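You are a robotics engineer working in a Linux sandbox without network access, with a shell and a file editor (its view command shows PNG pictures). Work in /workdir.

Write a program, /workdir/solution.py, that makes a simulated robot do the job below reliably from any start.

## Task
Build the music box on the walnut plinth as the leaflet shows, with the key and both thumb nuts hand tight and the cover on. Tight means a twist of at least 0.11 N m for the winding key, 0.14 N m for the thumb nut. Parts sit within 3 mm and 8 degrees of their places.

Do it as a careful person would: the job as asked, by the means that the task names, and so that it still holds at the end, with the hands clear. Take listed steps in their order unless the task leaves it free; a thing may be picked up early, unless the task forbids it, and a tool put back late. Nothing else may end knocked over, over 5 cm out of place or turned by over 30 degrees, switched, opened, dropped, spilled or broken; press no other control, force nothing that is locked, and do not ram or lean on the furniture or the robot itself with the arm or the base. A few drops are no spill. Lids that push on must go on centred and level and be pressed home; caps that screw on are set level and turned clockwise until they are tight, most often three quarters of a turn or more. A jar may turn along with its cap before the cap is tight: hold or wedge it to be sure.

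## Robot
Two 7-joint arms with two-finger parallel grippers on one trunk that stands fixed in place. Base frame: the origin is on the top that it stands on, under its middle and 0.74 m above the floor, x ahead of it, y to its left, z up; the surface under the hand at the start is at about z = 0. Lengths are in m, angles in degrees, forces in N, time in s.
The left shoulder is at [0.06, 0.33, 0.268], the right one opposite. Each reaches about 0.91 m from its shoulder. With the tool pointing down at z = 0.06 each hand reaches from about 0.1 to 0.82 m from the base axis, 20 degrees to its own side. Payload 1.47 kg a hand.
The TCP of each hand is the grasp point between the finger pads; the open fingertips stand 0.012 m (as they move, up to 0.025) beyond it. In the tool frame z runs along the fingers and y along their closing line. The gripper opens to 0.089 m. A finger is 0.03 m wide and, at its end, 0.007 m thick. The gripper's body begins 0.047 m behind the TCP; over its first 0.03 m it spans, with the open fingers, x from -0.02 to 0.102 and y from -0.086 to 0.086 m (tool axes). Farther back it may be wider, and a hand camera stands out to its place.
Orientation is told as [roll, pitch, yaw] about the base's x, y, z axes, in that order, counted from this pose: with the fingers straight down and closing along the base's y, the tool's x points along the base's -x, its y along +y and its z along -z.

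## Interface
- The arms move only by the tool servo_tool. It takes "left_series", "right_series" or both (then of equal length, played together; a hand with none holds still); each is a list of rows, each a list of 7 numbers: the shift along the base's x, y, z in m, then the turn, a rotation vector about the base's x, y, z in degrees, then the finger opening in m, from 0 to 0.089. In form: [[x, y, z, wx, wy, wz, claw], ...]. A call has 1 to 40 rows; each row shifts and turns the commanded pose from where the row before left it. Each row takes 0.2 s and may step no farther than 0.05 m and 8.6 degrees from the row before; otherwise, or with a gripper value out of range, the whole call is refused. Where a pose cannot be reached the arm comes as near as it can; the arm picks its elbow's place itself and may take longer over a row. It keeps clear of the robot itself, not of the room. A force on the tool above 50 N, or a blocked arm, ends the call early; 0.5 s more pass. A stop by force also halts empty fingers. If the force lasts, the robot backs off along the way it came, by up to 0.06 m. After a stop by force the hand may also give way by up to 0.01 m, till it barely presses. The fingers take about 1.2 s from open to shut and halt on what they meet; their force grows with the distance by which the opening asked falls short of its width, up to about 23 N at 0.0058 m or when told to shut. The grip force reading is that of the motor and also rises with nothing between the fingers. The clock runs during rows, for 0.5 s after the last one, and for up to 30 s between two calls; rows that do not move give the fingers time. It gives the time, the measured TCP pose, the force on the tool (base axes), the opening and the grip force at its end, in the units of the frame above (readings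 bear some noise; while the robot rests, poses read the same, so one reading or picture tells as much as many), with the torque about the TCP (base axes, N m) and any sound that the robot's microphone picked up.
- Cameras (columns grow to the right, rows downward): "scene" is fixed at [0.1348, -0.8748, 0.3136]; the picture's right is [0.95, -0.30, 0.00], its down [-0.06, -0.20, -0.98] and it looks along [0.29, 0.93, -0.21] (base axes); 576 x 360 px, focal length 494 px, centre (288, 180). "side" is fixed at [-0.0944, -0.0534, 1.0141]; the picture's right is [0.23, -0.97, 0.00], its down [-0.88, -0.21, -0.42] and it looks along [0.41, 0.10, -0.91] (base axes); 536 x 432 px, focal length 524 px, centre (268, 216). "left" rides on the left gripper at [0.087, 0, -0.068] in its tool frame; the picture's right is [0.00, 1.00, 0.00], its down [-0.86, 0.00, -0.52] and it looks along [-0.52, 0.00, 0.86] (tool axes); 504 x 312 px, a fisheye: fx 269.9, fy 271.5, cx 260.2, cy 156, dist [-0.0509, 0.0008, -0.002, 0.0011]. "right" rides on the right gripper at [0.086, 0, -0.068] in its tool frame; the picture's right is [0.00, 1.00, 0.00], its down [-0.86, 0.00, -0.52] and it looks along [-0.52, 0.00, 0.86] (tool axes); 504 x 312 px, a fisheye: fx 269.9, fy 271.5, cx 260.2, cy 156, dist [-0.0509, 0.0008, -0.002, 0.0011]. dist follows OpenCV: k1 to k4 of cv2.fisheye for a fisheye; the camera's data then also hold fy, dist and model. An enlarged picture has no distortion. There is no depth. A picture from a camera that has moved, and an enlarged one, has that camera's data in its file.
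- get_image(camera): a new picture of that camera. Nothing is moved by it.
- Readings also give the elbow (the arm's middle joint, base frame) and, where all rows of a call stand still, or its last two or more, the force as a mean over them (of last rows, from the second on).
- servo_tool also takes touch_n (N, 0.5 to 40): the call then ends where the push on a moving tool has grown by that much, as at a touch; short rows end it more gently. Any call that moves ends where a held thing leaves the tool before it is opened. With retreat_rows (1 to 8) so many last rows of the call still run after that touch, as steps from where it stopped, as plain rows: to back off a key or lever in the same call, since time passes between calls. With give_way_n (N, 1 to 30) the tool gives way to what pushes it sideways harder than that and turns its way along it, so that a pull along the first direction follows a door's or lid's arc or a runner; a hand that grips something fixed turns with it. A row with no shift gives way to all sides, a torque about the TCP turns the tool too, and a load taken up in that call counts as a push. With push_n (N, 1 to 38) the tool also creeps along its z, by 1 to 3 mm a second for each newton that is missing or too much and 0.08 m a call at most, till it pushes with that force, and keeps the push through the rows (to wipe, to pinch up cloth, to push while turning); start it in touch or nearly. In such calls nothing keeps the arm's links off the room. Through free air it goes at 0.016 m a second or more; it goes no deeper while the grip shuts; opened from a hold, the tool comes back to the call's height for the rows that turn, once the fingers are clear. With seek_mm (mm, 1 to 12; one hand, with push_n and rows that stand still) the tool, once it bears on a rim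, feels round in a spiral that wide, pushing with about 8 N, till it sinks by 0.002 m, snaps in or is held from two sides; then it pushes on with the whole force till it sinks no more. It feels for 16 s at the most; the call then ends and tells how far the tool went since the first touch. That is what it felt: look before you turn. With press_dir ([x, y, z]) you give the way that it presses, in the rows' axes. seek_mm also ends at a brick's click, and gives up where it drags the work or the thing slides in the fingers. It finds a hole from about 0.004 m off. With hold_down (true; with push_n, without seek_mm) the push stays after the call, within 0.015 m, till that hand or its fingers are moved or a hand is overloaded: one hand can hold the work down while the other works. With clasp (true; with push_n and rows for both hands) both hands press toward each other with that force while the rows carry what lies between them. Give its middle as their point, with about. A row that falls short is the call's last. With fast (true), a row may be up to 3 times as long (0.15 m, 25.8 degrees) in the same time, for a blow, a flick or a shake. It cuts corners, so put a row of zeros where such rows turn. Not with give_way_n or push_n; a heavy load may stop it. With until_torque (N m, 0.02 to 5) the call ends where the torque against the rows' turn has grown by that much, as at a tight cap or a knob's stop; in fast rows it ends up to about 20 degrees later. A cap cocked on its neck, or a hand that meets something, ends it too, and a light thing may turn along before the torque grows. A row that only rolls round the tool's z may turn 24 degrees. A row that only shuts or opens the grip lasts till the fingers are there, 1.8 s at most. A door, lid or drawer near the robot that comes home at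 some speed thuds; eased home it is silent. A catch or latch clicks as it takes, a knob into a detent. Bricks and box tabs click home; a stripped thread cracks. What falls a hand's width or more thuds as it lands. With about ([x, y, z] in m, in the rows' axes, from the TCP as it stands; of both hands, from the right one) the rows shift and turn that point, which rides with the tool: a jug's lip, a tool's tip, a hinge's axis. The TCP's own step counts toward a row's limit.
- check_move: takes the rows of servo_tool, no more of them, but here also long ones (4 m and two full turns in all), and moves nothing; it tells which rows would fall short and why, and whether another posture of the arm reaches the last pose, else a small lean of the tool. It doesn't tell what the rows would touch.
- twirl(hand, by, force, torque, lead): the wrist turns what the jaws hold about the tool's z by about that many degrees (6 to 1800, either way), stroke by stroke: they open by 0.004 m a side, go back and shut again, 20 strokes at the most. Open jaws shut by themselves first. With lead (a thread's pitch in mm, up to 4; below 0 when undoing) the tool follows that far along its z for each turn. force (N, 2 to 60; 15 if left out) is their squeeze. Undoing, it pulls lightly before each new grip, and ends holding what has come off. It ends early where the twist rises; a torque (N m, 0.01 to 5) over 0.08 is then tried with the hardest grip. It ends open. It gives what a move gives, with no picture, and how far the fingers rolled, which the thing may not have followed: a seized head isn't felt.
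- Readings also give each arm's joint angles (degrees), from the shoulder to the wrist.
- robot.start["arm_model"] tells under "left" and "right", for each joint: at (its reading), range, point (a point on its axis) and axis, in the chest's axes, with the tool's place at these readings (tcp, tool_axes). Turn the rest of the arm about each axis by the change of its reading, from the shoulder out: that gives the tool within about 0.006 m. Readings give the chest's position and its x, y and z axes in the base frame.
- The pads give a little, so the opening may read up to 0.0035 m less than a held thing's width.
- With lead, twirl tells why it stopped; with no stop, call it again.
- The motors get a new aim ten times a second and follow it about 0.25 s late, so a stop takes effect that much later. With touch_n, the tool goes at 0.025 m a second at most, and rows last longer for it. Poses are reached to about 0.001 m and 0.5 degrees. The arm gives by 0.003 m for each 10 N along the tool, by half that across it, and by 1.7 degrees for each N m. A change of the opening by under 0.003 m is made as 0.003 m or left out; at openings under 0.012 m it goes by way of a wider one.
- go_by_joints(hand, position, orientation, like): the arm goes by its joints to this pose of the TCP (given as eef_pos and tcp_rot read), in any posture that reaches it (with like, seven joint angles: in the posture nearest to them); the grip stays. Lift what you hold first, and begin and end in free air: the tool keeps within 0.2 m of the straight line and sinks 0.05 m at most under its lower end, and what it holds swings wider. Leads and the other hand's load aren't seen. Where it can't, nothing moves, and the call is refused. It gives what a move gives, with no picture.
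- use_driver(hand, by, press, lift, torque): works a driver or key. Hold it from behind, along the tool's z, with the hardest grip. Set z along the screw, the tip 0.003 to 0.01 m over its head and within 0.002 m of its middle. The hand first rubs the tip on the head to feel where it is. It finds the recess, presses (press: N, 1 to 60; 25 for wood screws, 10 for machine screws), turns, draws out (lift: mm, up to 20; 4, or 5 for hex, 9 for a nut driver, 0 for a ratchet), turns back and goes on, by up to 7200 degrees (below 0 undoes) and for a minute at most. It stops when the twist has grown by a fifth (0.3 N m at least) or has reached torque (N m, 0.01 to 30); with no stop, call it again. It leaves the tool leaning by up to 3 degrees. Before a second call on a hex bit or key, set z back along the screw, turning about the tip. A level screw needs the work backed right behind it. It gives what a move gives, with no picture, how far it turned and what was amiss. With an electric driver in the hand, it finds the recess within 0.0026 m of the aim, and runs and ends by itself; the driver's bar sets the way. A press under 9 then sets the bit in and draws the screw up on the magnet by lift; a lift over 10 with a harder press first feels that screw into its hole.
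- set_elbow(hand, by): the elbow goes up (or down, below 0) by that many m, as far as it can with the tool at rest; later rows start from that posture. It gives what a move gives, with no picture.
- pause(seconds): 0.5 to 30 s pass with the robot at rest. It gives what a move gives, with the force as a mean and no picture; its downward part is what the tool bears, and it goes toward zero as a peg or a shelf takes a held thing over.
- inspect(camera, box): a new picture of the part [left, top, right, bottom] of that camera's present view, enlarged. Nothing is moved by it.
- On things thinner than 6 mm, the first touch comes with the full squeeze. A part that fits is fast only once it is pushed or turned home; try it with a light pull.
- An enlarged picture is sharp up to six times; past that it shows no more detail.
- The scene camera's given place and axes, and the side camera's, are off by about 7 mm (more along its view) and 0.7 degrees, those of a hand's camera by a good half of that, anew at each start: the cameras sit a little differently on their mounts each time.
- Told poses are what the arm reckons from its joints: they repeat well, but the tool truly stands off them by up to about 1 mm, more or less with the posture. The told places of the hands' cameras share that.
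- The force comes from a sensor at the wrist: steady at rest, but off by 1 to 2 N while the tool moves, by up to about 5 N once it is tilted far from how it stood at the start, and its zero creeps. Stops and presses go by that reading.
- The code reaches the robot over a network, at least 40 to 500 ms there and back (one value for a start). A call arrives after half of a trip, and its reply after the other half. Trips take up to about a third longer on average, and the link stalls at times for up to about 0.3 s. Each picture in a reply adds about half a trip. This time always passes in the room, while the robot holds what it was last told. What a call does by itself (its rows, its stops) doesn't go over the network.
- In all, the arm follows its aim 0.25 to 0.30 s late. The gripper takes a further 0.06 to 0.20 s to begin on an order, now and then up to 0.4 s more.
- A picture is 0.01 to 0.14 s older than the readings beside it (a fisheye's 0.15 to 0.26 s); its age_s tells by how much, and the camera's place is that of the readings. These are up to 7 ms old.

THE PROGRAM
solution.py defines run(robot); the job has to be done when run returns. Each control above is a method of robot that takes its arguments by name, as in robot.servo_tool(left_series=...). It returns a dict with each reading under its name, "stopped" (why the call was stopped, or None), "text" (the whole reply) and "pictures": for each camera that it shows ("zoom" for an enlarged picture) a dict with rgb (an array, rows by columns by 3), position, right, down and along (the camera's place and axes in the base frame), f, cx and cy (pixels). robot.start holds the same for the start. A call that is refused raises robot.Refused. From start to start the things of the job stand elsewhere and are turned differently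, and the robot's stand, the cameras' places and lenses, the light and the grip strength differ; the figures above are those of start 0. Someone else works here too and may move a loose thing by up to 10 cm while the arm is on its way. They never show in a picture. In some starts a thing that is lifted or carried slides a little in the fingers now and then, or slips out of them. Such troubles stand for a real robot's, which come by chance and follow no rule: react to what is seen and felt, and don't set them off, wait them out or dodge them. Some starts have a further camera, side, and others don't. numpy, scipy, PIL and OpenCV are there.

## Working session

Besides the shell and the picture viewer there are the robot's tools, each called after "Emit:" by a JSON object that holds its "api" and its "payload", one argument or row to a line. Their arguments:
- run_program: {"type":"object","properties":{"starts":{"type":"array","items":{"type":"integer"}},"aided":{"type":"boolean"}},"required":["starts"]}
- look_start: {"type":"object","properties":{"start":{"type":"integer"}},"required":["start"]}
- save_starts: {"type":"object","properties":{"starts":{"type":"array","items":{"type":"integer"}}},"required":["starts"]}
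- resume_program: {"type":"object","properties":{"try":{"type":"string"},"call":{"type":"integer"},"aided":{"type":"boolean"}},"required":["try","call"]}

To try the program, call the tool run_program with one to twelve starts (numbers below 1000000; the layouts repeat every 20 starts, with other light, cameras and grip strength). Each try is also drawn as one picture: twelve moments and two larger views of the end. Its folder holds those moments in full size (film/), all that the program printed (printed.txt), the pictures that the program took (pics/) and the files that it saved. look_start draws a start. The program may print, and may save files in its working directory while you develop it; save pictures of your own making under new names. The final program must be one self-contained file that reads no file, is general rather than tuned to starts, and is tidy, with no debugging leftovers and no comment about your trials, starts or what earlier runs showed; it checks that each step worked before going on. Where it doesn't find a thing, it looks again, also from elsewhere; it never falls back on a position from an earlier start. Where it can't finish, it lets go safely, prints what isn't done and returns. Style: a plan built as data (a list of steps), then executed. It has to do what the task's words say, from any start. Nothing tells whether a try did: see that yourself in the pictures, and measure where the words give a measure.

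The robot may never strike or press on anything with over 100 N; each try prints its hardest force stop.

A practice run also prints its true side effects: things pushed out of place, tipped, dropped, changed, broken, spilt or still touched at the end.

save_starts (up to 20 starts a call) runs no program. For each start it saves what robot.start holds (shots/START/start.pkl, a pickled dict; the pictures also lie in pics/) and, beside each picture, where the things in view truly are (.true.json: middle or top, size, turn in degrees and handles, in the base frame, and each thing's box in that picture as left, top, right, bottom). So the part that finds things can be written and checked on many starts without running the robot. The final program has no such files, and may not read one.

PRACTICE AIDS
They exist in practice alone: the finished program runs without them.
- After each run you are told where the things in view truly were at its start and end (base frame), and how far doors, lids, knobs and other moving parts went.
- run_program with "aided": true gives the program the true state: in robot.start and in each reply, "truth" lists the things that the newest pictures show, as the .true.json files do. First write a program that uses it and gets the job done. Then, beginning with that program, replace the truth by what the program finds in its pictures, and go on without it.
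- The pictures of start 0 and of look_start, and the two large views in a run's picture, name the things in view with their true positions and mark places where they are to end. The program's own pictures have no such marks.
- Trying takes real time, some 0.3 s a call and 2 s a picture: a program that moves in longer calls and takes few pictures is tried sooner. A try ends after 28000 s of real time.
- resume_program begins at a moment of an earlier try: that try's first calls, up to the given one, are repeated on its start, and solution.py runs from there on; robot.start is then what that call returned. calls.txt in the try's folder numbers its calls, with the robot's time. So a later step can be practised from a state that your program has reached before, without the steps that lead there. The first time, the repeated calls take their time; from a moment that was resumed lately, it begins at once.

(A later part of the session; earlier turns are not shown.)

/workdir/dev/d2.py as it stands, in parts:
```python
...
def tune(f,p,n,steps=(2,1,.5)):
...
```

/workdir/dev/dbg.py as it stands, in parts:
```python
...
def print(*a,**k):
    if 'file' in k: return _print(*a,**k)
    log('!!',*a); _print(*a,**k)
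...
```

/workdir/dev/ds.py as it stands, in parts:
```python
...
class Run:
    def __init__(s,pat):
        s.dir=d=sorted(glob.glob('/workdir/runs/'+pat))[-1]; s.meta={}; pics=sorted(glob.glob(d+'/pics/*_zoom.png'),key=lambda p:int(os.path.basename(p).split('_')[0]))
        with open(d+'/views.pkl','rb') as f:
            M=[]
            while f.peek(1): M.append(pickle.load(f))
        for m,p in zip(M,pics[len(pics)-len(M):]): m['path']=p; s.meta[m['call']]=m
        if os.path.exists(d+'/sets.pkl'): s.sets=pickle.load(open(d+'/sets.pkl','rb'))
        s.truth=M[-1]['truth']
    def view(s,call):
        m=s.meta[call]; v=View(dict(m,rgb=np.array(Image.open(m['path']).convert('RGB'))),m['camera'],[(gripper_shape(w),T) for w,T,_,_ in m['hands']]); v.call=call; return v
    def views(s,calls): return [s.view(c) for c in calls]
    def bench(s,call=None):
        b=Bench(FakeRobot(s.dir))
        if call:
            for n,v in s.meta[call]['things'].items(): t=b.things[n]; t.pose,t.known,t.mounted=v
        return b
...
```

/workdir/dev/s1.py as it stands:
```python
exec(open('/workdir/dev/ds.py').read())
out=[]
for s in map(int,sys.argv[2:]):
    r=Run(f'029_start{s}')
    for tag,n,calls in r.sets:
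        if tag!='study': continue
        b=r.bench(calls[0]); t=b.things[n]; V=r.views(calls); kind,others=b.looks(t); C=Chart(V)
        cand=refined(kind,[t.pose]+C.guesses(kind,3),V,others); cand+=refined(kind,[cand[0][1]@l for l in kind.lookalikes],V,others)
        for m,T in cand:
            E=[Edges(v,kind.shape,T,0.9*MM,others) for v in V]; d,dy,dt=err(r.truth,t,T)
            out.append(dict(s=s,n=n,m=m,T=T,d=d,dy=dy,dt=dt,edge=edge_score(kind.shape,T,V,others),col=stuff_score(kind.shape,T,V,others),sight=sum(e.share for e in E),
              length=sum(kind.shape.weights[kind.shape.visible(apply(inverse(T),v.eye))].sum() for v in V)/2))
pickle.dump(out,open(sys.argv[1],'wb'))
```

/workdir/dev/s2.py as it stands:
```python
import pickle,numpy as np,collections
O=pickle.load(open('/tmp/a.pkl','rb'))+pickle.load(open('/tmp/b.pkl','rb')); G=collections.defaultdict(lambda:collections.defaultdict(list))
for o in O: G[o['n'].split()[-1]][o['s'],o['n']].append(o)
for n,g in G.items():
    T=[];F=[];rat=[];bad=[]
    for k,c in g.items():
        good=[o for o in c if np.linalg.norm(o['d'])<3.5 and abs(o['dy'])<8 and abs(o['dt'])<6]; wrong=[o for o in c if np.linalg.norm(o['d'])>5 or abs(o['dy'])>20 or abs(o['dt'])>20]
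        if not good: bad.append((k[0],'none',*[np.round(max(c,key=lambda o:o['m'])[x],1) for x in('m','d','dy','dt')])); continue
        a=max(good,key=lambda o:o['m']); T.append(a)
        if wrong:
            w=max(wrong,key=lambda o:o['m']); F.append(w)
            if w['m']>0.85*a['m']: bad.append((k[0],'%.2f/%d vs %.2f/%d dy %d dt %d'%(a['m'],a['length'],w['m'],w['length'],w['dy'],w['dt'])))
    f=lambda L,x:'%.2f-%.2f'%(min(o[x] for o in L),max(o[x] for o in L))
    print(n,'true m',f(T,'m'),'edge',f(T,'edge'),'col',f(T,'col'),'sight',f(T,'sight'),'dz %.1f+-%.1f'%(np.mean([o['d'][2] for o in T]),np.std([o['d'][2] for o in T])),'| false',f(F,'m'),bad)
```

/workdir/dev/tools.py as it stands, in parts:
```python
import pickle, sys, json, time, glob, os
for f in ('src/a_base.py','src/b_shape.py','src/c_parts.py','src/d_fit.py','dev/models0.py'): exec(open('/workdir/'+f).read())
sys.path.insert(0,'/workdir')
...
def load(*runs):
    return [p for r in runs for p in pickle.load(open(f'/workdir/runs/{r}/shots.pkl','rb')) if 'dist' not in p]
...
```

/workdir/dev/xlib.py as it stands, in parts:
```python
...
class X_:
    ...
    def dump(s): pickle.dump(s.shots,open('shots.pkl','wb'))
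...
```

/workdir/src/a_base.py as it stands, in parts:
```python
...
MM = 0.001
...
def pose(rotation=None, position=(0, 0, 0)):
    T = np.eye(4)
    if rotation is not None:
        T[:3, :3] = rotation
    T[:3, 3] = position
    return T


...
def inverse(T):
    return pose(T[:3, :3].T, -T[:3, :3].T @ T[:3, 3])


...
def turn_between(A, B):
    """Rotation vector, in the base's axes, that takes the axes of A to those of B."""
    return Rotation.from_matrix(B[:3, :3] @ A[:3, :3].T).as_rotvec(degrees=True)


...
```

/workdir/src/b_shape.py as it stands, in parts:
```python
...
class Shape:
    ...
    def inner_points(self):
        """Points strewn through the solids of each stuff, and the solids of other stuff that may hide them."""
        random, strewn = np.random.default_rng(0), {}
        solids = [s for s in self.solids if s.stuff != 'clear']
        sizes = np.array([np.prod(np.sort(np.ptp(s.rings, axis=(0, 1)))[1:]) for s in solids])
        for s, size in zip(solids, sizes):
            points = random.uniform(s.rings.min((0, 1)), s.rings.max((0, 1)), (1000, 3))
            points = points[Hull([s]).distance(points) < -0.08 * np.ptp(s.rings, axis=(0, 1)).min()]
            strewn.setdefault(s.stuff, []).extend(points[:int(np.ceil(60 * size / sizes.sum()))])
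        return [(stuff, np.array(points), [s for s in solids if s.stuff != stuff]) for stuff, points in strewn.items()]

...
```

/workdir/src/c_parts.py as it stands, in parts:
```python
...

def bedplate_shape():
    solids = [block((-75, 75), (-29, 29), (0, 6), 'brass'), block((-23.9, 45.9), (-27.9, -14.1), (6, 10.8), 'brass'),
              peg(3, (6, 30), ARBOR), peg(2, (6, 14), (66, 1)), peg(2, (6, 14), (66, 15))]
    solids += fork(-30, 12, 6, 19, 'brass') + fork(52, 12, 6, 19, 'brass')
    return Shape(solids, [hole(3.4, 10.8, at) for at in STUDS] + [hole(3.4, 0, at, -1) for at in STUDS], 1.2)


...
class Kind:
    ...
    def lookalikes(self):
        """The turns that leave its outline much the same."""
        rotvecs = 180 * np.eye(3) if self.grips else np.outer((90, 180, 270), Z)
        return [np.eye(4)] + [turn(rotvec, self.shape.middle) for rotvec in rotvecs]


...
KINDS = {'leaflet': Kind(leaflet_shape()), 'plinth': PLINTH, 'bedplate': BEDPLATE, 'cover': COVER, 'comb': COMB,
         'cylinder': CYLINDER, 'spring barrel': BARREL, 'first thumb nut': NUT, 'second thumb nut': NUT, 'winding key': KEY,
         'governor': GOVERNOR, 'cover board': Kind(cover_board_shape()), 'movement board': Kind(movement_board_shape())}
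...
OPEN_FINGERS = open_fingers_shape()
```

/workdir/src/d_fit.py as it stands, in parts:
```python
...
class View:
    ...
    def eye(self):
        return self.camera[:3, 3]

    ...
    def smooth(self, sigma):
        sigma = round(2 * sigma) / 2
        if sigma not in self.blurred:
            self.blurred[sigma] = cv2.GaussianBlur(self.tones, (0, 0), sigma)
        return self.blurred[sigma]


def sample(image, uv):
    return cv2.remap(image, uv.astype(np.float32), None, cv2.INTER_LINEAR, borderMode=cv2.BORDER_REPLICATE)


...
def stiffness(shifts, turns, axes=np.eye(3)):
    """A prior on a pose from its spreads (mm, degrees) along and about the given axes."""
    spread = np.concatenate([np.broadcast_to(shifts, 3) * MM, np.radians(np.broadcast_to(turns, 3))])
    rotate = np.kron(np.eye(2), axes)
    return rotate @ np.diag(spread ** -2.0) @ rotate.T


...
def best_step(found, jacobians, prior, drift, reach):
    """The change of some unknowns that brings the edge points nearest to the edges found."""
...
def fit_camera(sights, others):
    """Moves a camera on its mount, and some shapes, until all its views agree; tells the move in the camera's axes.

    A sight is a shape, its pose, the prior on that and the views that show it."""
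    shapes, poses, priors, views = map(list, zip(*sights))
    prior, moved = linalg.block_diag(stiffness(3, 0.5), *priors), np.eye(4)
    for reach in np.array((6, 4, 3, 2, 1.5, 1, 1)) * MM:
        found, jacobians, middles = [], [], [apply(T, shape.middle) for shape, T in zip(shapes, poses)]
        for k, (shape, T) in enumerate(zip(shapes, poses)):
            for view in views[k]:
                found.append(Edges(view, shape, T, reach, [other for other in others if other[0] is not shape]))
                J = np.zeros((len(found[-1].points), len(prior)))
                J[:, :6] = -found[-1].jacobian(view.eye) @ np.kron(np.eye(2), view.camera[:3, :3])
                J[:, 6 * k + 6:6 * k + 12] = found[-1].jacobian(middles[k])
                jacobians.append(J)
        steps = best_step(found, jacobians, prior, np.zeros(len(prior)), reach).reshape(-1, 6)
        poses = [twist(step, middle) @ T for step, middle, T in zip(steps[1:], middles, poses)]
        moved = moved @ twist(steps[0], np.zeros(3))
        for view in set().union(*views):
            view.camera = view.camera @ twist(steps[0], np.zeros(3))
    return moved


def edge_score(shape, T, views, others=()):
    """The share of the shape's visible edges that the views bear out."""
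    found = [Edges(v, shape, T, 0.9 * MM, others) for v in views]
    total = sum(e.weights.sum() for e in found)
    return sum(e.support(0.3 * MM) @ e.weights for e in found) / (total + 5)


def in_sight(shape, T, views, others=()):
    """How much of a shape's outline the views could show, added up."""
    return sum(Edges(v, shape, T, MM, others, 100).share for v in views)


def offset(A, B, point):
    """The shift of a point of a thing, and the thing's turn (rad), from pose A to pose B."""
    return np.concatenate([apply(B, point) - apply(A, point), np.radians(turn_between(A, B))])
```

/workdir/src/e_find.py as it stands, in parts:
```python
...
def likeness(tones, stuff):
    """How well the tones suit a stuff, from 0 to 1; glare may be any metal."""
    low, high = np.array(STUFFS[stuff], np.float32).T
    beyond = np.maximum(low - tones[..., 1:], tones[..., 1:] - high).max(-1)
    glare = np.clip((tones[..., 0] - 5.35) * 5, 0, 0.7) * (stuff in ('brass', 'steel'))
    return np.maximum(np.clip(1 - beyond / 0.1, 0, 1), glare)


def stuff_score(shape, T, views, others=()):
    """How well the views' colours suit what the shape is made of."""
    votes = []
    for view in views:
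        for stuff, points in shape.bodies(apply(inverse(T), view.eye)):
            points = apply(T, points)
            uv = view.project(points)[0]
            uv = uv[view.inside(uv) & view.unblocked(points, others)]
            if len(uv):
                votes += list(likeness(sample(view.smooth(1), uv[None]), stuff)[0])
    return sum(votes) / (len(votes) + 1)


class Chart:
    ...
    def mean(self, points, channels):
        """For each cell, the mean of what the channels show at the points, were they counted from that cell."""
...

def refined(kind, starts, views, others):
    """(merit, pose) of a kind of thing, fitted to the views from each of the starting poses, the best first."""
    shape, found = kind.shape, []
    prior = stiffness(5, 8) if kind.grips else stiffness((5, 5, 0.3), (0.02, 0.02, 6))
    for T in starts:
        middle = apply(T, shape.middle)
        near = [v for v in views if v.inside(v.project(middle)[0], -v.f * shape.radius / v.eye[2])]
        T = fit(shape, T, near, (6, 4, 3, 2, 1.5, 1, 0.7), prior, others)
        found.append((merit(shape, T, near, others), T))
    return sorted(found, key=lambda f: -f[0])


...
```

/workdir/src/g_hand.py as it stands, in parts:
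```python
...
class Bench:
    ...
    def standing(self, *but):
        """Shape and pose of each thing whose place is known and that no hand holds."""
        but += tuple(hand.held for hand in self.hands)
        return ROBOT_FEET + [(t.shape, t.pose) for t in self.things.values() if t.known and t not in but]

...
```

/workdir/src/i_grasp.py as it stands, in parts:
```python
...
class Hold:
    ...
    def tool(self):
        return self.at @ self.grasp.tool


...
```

```bash
cd /workdir; python3 - <<'E'
def sub(path,a,b,count=1):
    s=open(path).read(); assert a in s,(path,a); open(path,'w').write(s.replace(a,b,count))
sub('src/d_fit.py',"""        steps = best_step(found, jacobians, prior, np.zeros(len(prior)), reach).reshape(-1, 6)
""","""        drift = np.pad(offset(np.eye(4), moved, np.zeros(3)), (0, len(prior) - 6))
        steps = best_step(found, jacobians, prior, drift, reach).reshape(-1, 6)
""")
sub('src/b_shape.py',"points[:int(np.ceil(60 * size / sizes.sum()))]","points[:max(4, int(60 * size / sizes.sum()))]")
sub('src/e_find.py','''    votes = []
    for view in views:''','''    votes = {}
    for view in views:''')
sub('src/e_find.py','''                votes += list(likeness(sample(view.smooth(1), uv[None]), stuff)[0])
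    return sum(votes) / (len(votes) + 1)''','''                votes.setdefault(stuff, []).extend(likeness(sample(view.smooth(1), uv[None]), stuff)[0])
    return sum(np.mean(v) * len(v) ** 0.5 for v in votes.values()) / (sum(len(v) ** 0.5 for v in votes.values()) + 0.1)''')
sub('src/c_parts.py','''        rotvecs = 180 * np.eye(3) if self.grips else np.outer((90, 180, 270), Z)
''','''        rotvecs = np.outer((90, 180, 270), Z) if not self.grips else 180 * np.eye(3) if len(self.rests) > 1 else [180 * Z]
''')
sub('src/e_find.py','''def refined(kind, starts, views, others):''','''def leeway(kind):
    """The prior on a roughly known pose."""
    return stiffness(5, 8) if kind.grips else stiffness((5, 5, 0.1), (0.01, 0.01, 6))


def refined(kind, starts, views, others):''')
sub('src/e_find.py','''    prior = stiffness(5, 8) if kind.grips else stiffness((5, 5, 0.3), (0.02, 0.02, 6))
''','')
sub('src/e_find.py','(6, 4, 3, 2, 1.5, 1, 0.7), prior, others)','(6, 4, 3, 2, 1.5, 1, 0.7), leeway(kind), others)')
E
cat > dev/s4.py <<'E'
exec(open('/workdir/dev/ds.py').read())
for s in map(int,sys.argv[1:]):
    r=Run(f'029_start{s}'); out={}
    for hi,h in enumerate(('left','right')):
        c0=sorted(r.meta)[hi]; tool=r.meta[c0]['hands'][hi][1]
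        mine=[(t,n,c) for t,n,c in r.sets[1:] if r.meta[c[0]]['hand']==h]
        out[h]=np.eye(4)
        if not mine: continue
        cal=inverse(r.meta[mine[0][2][0]]['hands'][hi][1])@r.meta[mine[0][2][0]]['camera']
        v=r.view(c0); v.blockers=[]; v.camera=tool@cal; sights=[(OPEN_FINGERS,tool,stiffness(1e-3,1e-3),[v])]; f0=edge_score(OPEN_FINGERS,tool,[v])
        b=r.bench(mine[-1][2][0]); V=r.views([x for t,n,c in mine if n in('bedplate','spring barrel','comb','first thumb nut') for x in c])
        for t in b.things.values():
            oth=b.standing(t)
            if t.name not in('leaflet','cover') and in_sight(t.shape,t.pose,V,oth)>1:
                m,T=refined(t.kind,[t.pose],V,oth)[0]; sights.append((t.shape,T,leeway(t.kind),V))
        t0=time.time(); out[h]=M=fit_camera(sights,b.standing()); print(s,h[0],np.round(M[:3,3]/MM,1),np.round(turn_between(np.eye(4),M),2),'fingers %.2f->%.2f'%(f0,edge_score(OPEN_FINGERS,tool,[v])),'%.0fs'%(time.time()-t0),end=' | ')
    print(); pickle.dump(out,open(r.dir+'/tune.pkl','wb'))
E
python3 - <<'E'
s=open('/workdir/dev/ds.py').read()
s=s.replace("        s.truth=M[-1]","        s.tune=pickle.load(open(d+'/tune.pkl','rb')) if os.path.exists(d+'/tune.pkl') and os.environ.get('TUNED') else {}\n        s.truth=M[-1]").replace("m['camera'],[","m['camera']@s.tune.get(m['hand'],np.eye(4)),[")
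open('/workdir/dev/ds.py','w').write(s)
E
export OMP_NUM_THREADS=1; (python3 dev/s4.py 100 101 102 103 104 105 >/tmp/1 &  python3 dev/s4.py 106 108 111 113 116 119 >/tmp/2; wait) 2>&1 | tail; cat /tmp/1 /tmp/2 | sed -E 's/ +/ /g'
export TUNED=1; (python3 dev/s1.py /tmp/a.pkl 100 101 102 103 104 105 &  python3 dev/s1.py /tmp/b.pkl 106 108 111 113 116 119; wait) 2>&1 | tail; python3 dev/s2.py | cut -c1-330
```

```text
100 l [ 0.1 -0.3 -0.3] [-0.19 -0.03 0.05] fingers 0.63->0.50 2s | 100 r [ 0.3 -0.4 -1.5] [-0.33 -0.06 -0.3 ] fingers 0.63->0.27 1s | 
101 l [ 0.3 -0.2 -0.2] [-0.11 -0.18 0.04] fingers 0.55->0.53 2s | 101 r [-0.2 -0. -0.1] [-0.04 0.09 0.04] fingers 0.60->0.58 2s | 
102 l [-0.4 0.3 -0.4] [-0.01 0.15 -0.14] fingers 0.69->0.59 2s | 102 r [-0.3 -0.2 0.1] [-0.23 0.18 0.07] fingers 0.52->0.50 1s | 
103 l [-0. -0.3 -0.1] [-0.18 -0.01 -0.07] fingers 0.57->0.53 1s | 103 r [-0.1 -0.5 -0.3] [-0.17 0.02 -0.1 ] fingers 0.59->0.48 4s | 
104 l [-0.1 -0.3 0.3] [-0.27 0.05 -0.08] fingers 0.58->0.54 2s | 104 r [ 0.3 0. -0. ] [-0.19 -0.07 -0. ] fingers 0.60->0.47 2s | 
105 l [-0.2 -0.1 -0.1] [-0.04 0.04 -0.03] fingers 0.65->0.63 2s | 105 r [-1.2 -0.6 0.4] [-0.57 0.4 -0.22] fingers 0.60->0.51 1s | 
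106 l [ 0.2 -0.2 -0.2] [-0.08 -0.02 -0. ] fingers 0.73->0.66 2s | 106 r [ 0.1 -0.1 -0.4] [-0.11 -0.05 -0.08] fingers 0.60->0.49 1s | 
108 l [ 0.4 0.5 -0.5] [-0.08 -0.16 -0.05] fingers 0.58->0.39 2s | 108 r [ 0.4 -1.1 2.1] [ 0.01 -0.35 -0.23] fingers 0.46->0.66 1s | 
111 l [ 0.3 0.2 -0.8] [-0.01 -0.1 0.12] fingers 0.71->0.51 4s | 
113 l [-0.3 -0.1 -0.3] [-0.14 0.04 -0.11] fingers 0.58->0.51 2s | 113 r [-0.3 -0.2 -0.1] [-0.16 0.1 -0.08] fingers 0.59->0.55 1s | 
116 l [-0.3 -0.2 -0. ] [-0.11 0.04 -0.09] fingers 0.66->0.62 1s | 116 r [ 0.3 0.5 -0.5] [-0.1 -0.06 0.22] fingers 0.70->0.47 1s | 
119 l [ 0.3 -0.5 -0.1] [-0.2 -0.1 0.02] fingers 0.70->0.61 2s | 119 r [-0.4 -0.8 0.1] [-0.39 0.15 -0.11] fingers 0.55->0.53 2s | 
plinth true m 0.35-0.57 edge 0.41-0.65 col 0.39-0.86 sight 2.00-2.00 dz -0.0+-0.1 | false 0.26-0.41 [(102, '0.40/1311 vs 0.36/1318 dy 179 dt 0')]
bedplate true m 0.50-0.63 edge 0.60-0.72 col 0.72-0.84 sight 1.86-2.00 dz -0.1+-0.3 | false 0.23-0.31 []
barrel true m 0.37-0.66 edge 0.55-0.72 col 0.31-0.92 sight 1.70-2.00 dz -0.0+-0.4 | false 0.14-0.34 []
key true m 0.66-0.75 edge 0.67-0.75 col 0.87-0.99 sight 1.78-2.00 dz 0.3+-0.5 | false 0.11-0.27 []
governor true m 0.57-0.71 edge 0.63-0.76 col 0.71-0.92 sight 1.76-2.00 dz -0.0+-0.4 | false 0.19-0.37 [(116, 'none', np.float64(0.6), array([ 0.2, -0.1, -0.6]), np.float64(14.9), np.float64(-0.4))]
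cylinder true m 0.43-0.57 edge 0.48-0.60 col 0.75-0.93 sight 1.83-2.00 dz -0.2+-0.4 | false 0.27-0.39 []
comb true m 0.56-0.69 edge 0.59-0.71 col 0.87-0.98 sight 1.82-2.00 dz -0.2+-0.4 | false 0.37-0.45 []
nut true m 0.53-0.75 edge 0.55-0.85 col 0.73-0.99 sight 1.86-2.00 dz 0.1+-0.4 | false 0.15-0.39 []
cover true m 0.32-0.53 edge 0.32-0.54 col 0.78-0.99 sight 1.22-1.96 dz -1.0+-0.5 | false 0.10-0.25 []
```

```bash
cd /workdir; ls; wc -l src/*.py dev/*.py; cat build.sh; cat src/a_base.py src/b_shape.py
```

```text
build.sh
dev
montage.py
pics
runs
shots
solution.py
src
src_old
start0
    78 src/a_base.py
   166 src/b_shape.py
   189 src/c_parts.py
   191 src/d_fit.py
   145 src/e_find.py
    99 src/f_arm.py
   274 src/g_hand.py
   183 src/h_look.py
   197 src/i_grasp.py
   161 src/j_moves.py
   200 src/k_plan.py
     8 dev/b1.py
    22 dev/b10.py
    14 dev/b2.py
    11 dev/b3.py
    20 dev/b4.py
    14 dev/b5.py
    12 dev/b6.py
    23 dev/b7.py
    25 dev/b8.py
     9 dev/b9.py
     7 dev/c1.py
    11 dev/c2.py
     9 dev/c3.py
    10 dev/c4.py
     5 dev/c5.py
    24 dev/c6.py
    25 dev/c7.py
    16 dev/c8.py
    24 dev/collect.py
    12 dev/d1.py
    22 dev/d2.py
   122 dev/dbg.py
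    45 dev/ds.py
    28 dev/e1.py
    32 dev/e2.py
     7 dev/e3.py
    23 dev/e4.py
    52 dev/e5.py
     9 dev/e6.py
    13 dev/e7.py
    62 dev/models0.py
    10 dev/offline.py
     1 dev/r1.py
    25 dev/r2.py
    24 dev/r3.py
    19 dev/r4.py
    13 dev/s1.py
    14 dev/s2.py
    32 dev/s3.py
    17 dev/s4.py
    30 dev/sv.py
    78 dev/tools.py
    45 dev/xj.py
    99 dev/xlib.py
  3006 total
#!/bin/sh
cd /workdir; cat src/*.py "$@" > solution.py; python3 -c "import ast;ast.parse(open('solution.py').read())"
import contextlib
import functools
import itertools
from dataclasses import dataclass

import cv2
import numpy as np
from scipy import linalg, ndimage
from scipy.spatial.transform import Rotation

MM = 0.001
X, Y, Z = np.eye(3)


class Trouble(Exception):
    """A step did not work out."""


class NoWay(Trouble):
    """An arm cannot get where it should; it has not touched anything."""


# ---------------------------------------------------------------------------
# Poses: 4 x 4 matrices, lengths in m, angles in degrees
# ---------------------------------------------------------------------------

def pose(rotation=None, position=(0, 0, 0)):
    T = np.eye(4)
    if rotation is not None:
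        T[:3, :3] = rotation
    T[:3, 3] = position
    return T


def shift(v):
    return pose(None, v)


def turn(rotvec, about=(0, 0, 0)):
    R = Rotation.from_rotvec(np.asarray(rotvec, float), degrees=True).as_matrix()
    return pose(R, about - R @ about)


def inverse(T):
    return pose(T[:3, :3].T, -T[:3, :3].T @ T[:3, 3])


def apply(T, points):
    return np.asarray(points) @ T[:3, :3].T + T[:3, 3]


def unit(v):
    return v / np.maximum(np.linalg.norm(v, axis=-1, keepdims=True), 1e-12)


def turn_between(A, B):
    """Rotation vector, in the base's axes, that takes the axes of A to those of B."""
    return Rotation.from_matrix(B[:3, :3] @ A[:3, :3].T).as_rotvec(degrees=True)


def angle(u, v):
    return float(np.degrees(np.arccos(np.clip(unit(u) @ unit(v), -1, 1))))


def align(u, v, about=(0, 0, 0)):
    """The smallest turn that takes direction u to direction v."""
    axis = np.cross(u, v)
    if np.linalg.norm(axis) < 1e-9:
        axis = np.cross(u, (0.6, 0.8, 0.1))
    return turn(unit(axis) * angle(u, v), about)


def upright(T, about):
    """A pose turned about a point until its z axis points straight up or down."""
    return align(T[:3, 2], Z * np.sign(T[2, 2]), about) @ T


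DOWN = pose(np.diag([-1.0, 1.0, -1.0]))


# ---------------------------------------------------------------------------
# Shapes: unions of convex solids, given in mm
# ---------------------------------------------------------------------------

class Solid:
    """A convex solid lofted through rings of corners. Round ones show no edges along their side."""

    def __init__(self, rings, stuff, round_sides=False):
        self.rings, self.stuff, self.round_sides = np.array(rings, float) * MM, stuff, round_sides
        rings, after = self.rings, np.roll(self.rings, -1, 1)
        middle = rings.mean((0, 1))
        sides = unit(np.cross(after[1:] - rings[:-1], rings[1:] - after[:-1]))
        sides *= np.sign(((rings[1:] + rings[:-1] - 2 * middle) * sides).sum(-1, keepdims=True))
        cap = unit(np.cross(rings[0], after[0]).sum(0))
        cap *= np.sign(cap @ (rings[-1].mean(0) - middle))
        ends = np.broadcast_to(cap, (1,) + sides.shape[1:])
        self.faces = np.concatenate([-ends, sides, ends])
        self.normals = np.vstack([-cap, cap, sides.reshape(-1, 3)])
        self.offsets = (self.normals * np.vstack([rings[0, 0], rings[-1, 0], rings[1:].reshape(-1, 3)])).sum(1)

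    def edges(self):
        """Start, end, the normals of the two faces that meet there, and whether it is a crease."""
        rings, sides = self.rings, self.faces[1:-1]
        hoops = (rings, np.roll(rings, -1, 1), self.faces[:-1], self.faces[1:])
        seams = (rings[:-1], rings[1:], np.roll(sides, 1, 1), sides)
        a, b, n1, n2 = (np.vstack([h.reshape(-1, 3), s.reshape(-1, 3)]) for h, s in zip(hoops, seams))
        crease = (n1 * n2).sum(1) < 0.85
        crease[rings.size // 3:] &= not self.round_sides
        return a, b, n1, n2, crease


def circle(radius, z, at=(0, 0), corners=32):
    a = np.linspace(0, 2 * np.pi, corners, endpoint=False)
    return np.column_stack([at[0] + radius * np.cos(a), at[1] + radius * np.sin(a), np.full(corners, z)])


def lathe(profile, stuff, at=(0, 0), axes=(0, 1, 2)):
    """A turned solid from (radius, height) pairs; axes puts its own x, y, z in another order."""
    return Solid([circle(r, z, at)[:, axes] for r, z in profile], stuff, True)


def prism(outline, span, stuff, axes=(0, 1, 2), round_sides=False):
    return Solid([np.array([(u, v, w) for u, v in outline])[:, axes] for w in span], stuff, round_sides)


def block(xs, ys, zs, stuff):
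    return prism([(xs[0], ys[0]), (xs[1], ys[0]), (xs[1], ys[1]), (xs[0], ys[1])], zs, stuff)


def oblong(x, y, radius, z):
    """A ring of corners round a rectangle of these half sizes, with rounded corners."""
    return [(sx * (x - radius) + radius * np.cos(a), sy * (y - radius) + radius * np.sin(a), z)
            for k, (sx, sy) in enumerate(((1, 1), (-1, 1), (-1, -1), (1, -1)))
            for a in np.radians(90 * k + np.array([0, 30, 60, 90]))]


def pillow(x, y, zs, radius, stuff):
    """A block with all its edges rounded."""
    a = np.radians([5, 35, 62, 90])
    steps = list(zip(radius * (1 - np.sin(a)), radius * (1 - np.cos(a))))
    levels = [(inset, zs[0] + rise) for inset, rise in steps] + [(inset, zs[1] - rise) for inset, rise in steps[::-1]]
    return Solid([oblong(x - inset, y - inset, radius - inset, z) for inset, z in levels], stuff, True)


def hole(radius, z, at=(0, 0), facing=1):
    """The rim of a hole in a face that looks up (1) or down (-1)."""
    return circle(radius, z, at, 24) * MM, facing * Z


class Hull:
    """The faces of several convex solids."""

    def __init__(self, solids):
        self.normals = np.vstack([s.normals for s in solids])
        self.offsets = np.concatenate([s.offsets for s in solids])
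        self.firsts = np.cumsum([0] + [len(s.offsets) for s in solids[:-1]])

    def distance(self, points):
        """About how far the points are from the solids; below 0 inside them."""
        return np.maximum.reduceat(points @ self.normals.T - self.offsets, self.firsts, axis=1).min(1)

    def hides(self, points, eye, grown=-0.2 * MM):
        """Whether a solid lies between each point and the eye."""
        near = (points @ self.normals.T - (self.offsets + grown)).astype(np.float32)
        far = (eye @ self.normals.T - (self.offsets + grown)).astype(np.float32)
        with np.errstate(divide='ignore', invalid='ignore'):
            t = near / (near - far)
        enter = np.maximum.reduceat(np.where(near > 0, np.where(far > 0, 2, t), 0), self.firsts, axis=1)
        leave = np.minimum.reduceat(np.where(far > 0, t, 1), self.firsts, axis=1)
        return (enter < leave).any(1)


class Shape:
    """Solids and rims, with points strewn along their edges."""

    def __init__(self, solids, rims=(), spacing=1.0):
        self.solids, self.rims = solids, rims
        self.hull, self.opaque = Hull(solids), Hull([s for s in solids if s.stuff != 'clear'])
        self.corners = np.vstack([s.rings.reshape(-1, 3) for s in solids])
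        self.middle = (self.corners.min(0) + self.corners.max(0)) / 2
        self.radius = np.linalg.norm(self.corners - self.middle, axis=1).max()
        a, b, n1, n2, crease = self.edges()
        length = np.linalg.norm(b - a, axis=1)
        counts = np.maximum(1, np.round(length / (spacing * MM))).astype(int)
        self.edge_of = k = np.repeat(np.arange(len(a)), counts)
        self.share = np.concatenate([(np.arange(n) + 0.5) / n for n in counts])
        self.points = a[k] + (b - a)[k] * self.share[:, None]
        self.tangents, self.n1, self.n2, self.crease = unit(b - a)[k], n1[k], n2[k], crease[k]
        self.weights = np.minimum(1, (length / counts)[k] / (spacing * MM))
        behind, before, beside = (self.hull.distance(self.points + 0.1 * MM * d) < 0
                                  for d in (self.n1 - self.n2, self.n2 - self.n1, self.n1 + self.n2))
        self.seam = (behind | before) & ~beside & ((self.n1 * self.n2).sum(1) < 0.3)
        frame = np.vstack([self.corners, self.points])
        self.frame = frame[np.unique(np.round(frame / (2 * MM)), axis=0, return_index=True)[1]]

    def inner_points(self):
        """Points strewn through the solids of each stuff, and the solids of other stuff that may hide them."""
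        random, strewn = np.random.default_rng(0), {}
        solids = [s for s in self.solids if s.stuff != 'clear']
        sizes = np.array([np.prod(np.sort(np.ptp(s.rings, axis=(0, 1)))[1:]) for s in solids])
        for s, size in zip(solids, sizes):
            points = random.uniform(s.rings.min((0, 1)), s.rings.max((0, 1)), (1000, 3))
            points = points[Hull([s]).distance(points) < -0.08 * np.ptp(s.rings, axis=(0, 1)).min()]
            strewn.setdefault(s.stuff, []).extend(points[:max(4, int(60 * size / sizes.sum()))])
        return [(stuff, np.array(points), [s for s in solids if s.stuff != stuff]) for stuff, points in strewn.items()]

    def bodies(self, eye):
        """Each stuff with its inner points that no other stuff hides from an eye."""
        for stuff, points, others in self.inner_points:
            yield stuff, points[~Hull(others).hides(points, eye)] if others else points

    def edges(self):
        parts = [s.edges() for s in self.solids]
        for rim, normals in self.rims:
            normals = np.broadcast_to(normals, rim.shape)
            parts.append((rim, np.roll(rim, -1, 0), normals, normals, np.ones(len(rim), bool)))
        return (np.concatenate(c) for c in zip(*parts))

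    def visible(self, eye):
        """Indices of the edge points that an eye at this place sees as creases or as the outline."""
        rays = eye - self.points
        a, b = (rays * self.n1).sum(1) > 0, (rays * self.n2).sum(1) > 0
        seen = np.flatnonzero(np.where(self.crease, a | b, a != b) & ~self.seam)
        return seen[~self.opaque.hides(self.points[seen], eye)]


def joined(pieces):
    """One shape made of several (shape, pose)."""
    solids = [Solid(apply(T, s.rings) / MM, s.stuff, s.round_sides) for shape, T in pieces for s in shape.solids]
    return Shape(solids, [(apply(T, rim), normals @ T[:3, :3].T) for shape, T in pieces for rim, normals in shape.rims], 1.5)


def gap(a, A, b, B, far=0.03):
    """The room between two shapes at these poses, up to far; below 0 where they cut into each other."""
    room = far
    if np.linalg.norm(apply(A, a.middle) - apply(B, b.middle)) > a.radius + b.radius + far:
        return room
    for one, other, T in ((a, b, inverse(B) @ A), (b, a, inverse(A) @ B)):
        points = apply(T, one.frame)
        points = points[((points > other.corners.min(0) - room) & (points < other.corners.max(0) + room)).all(1)]
        if len(points):
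            room = min(room, other.hull.distance(points).min())
    return room
```

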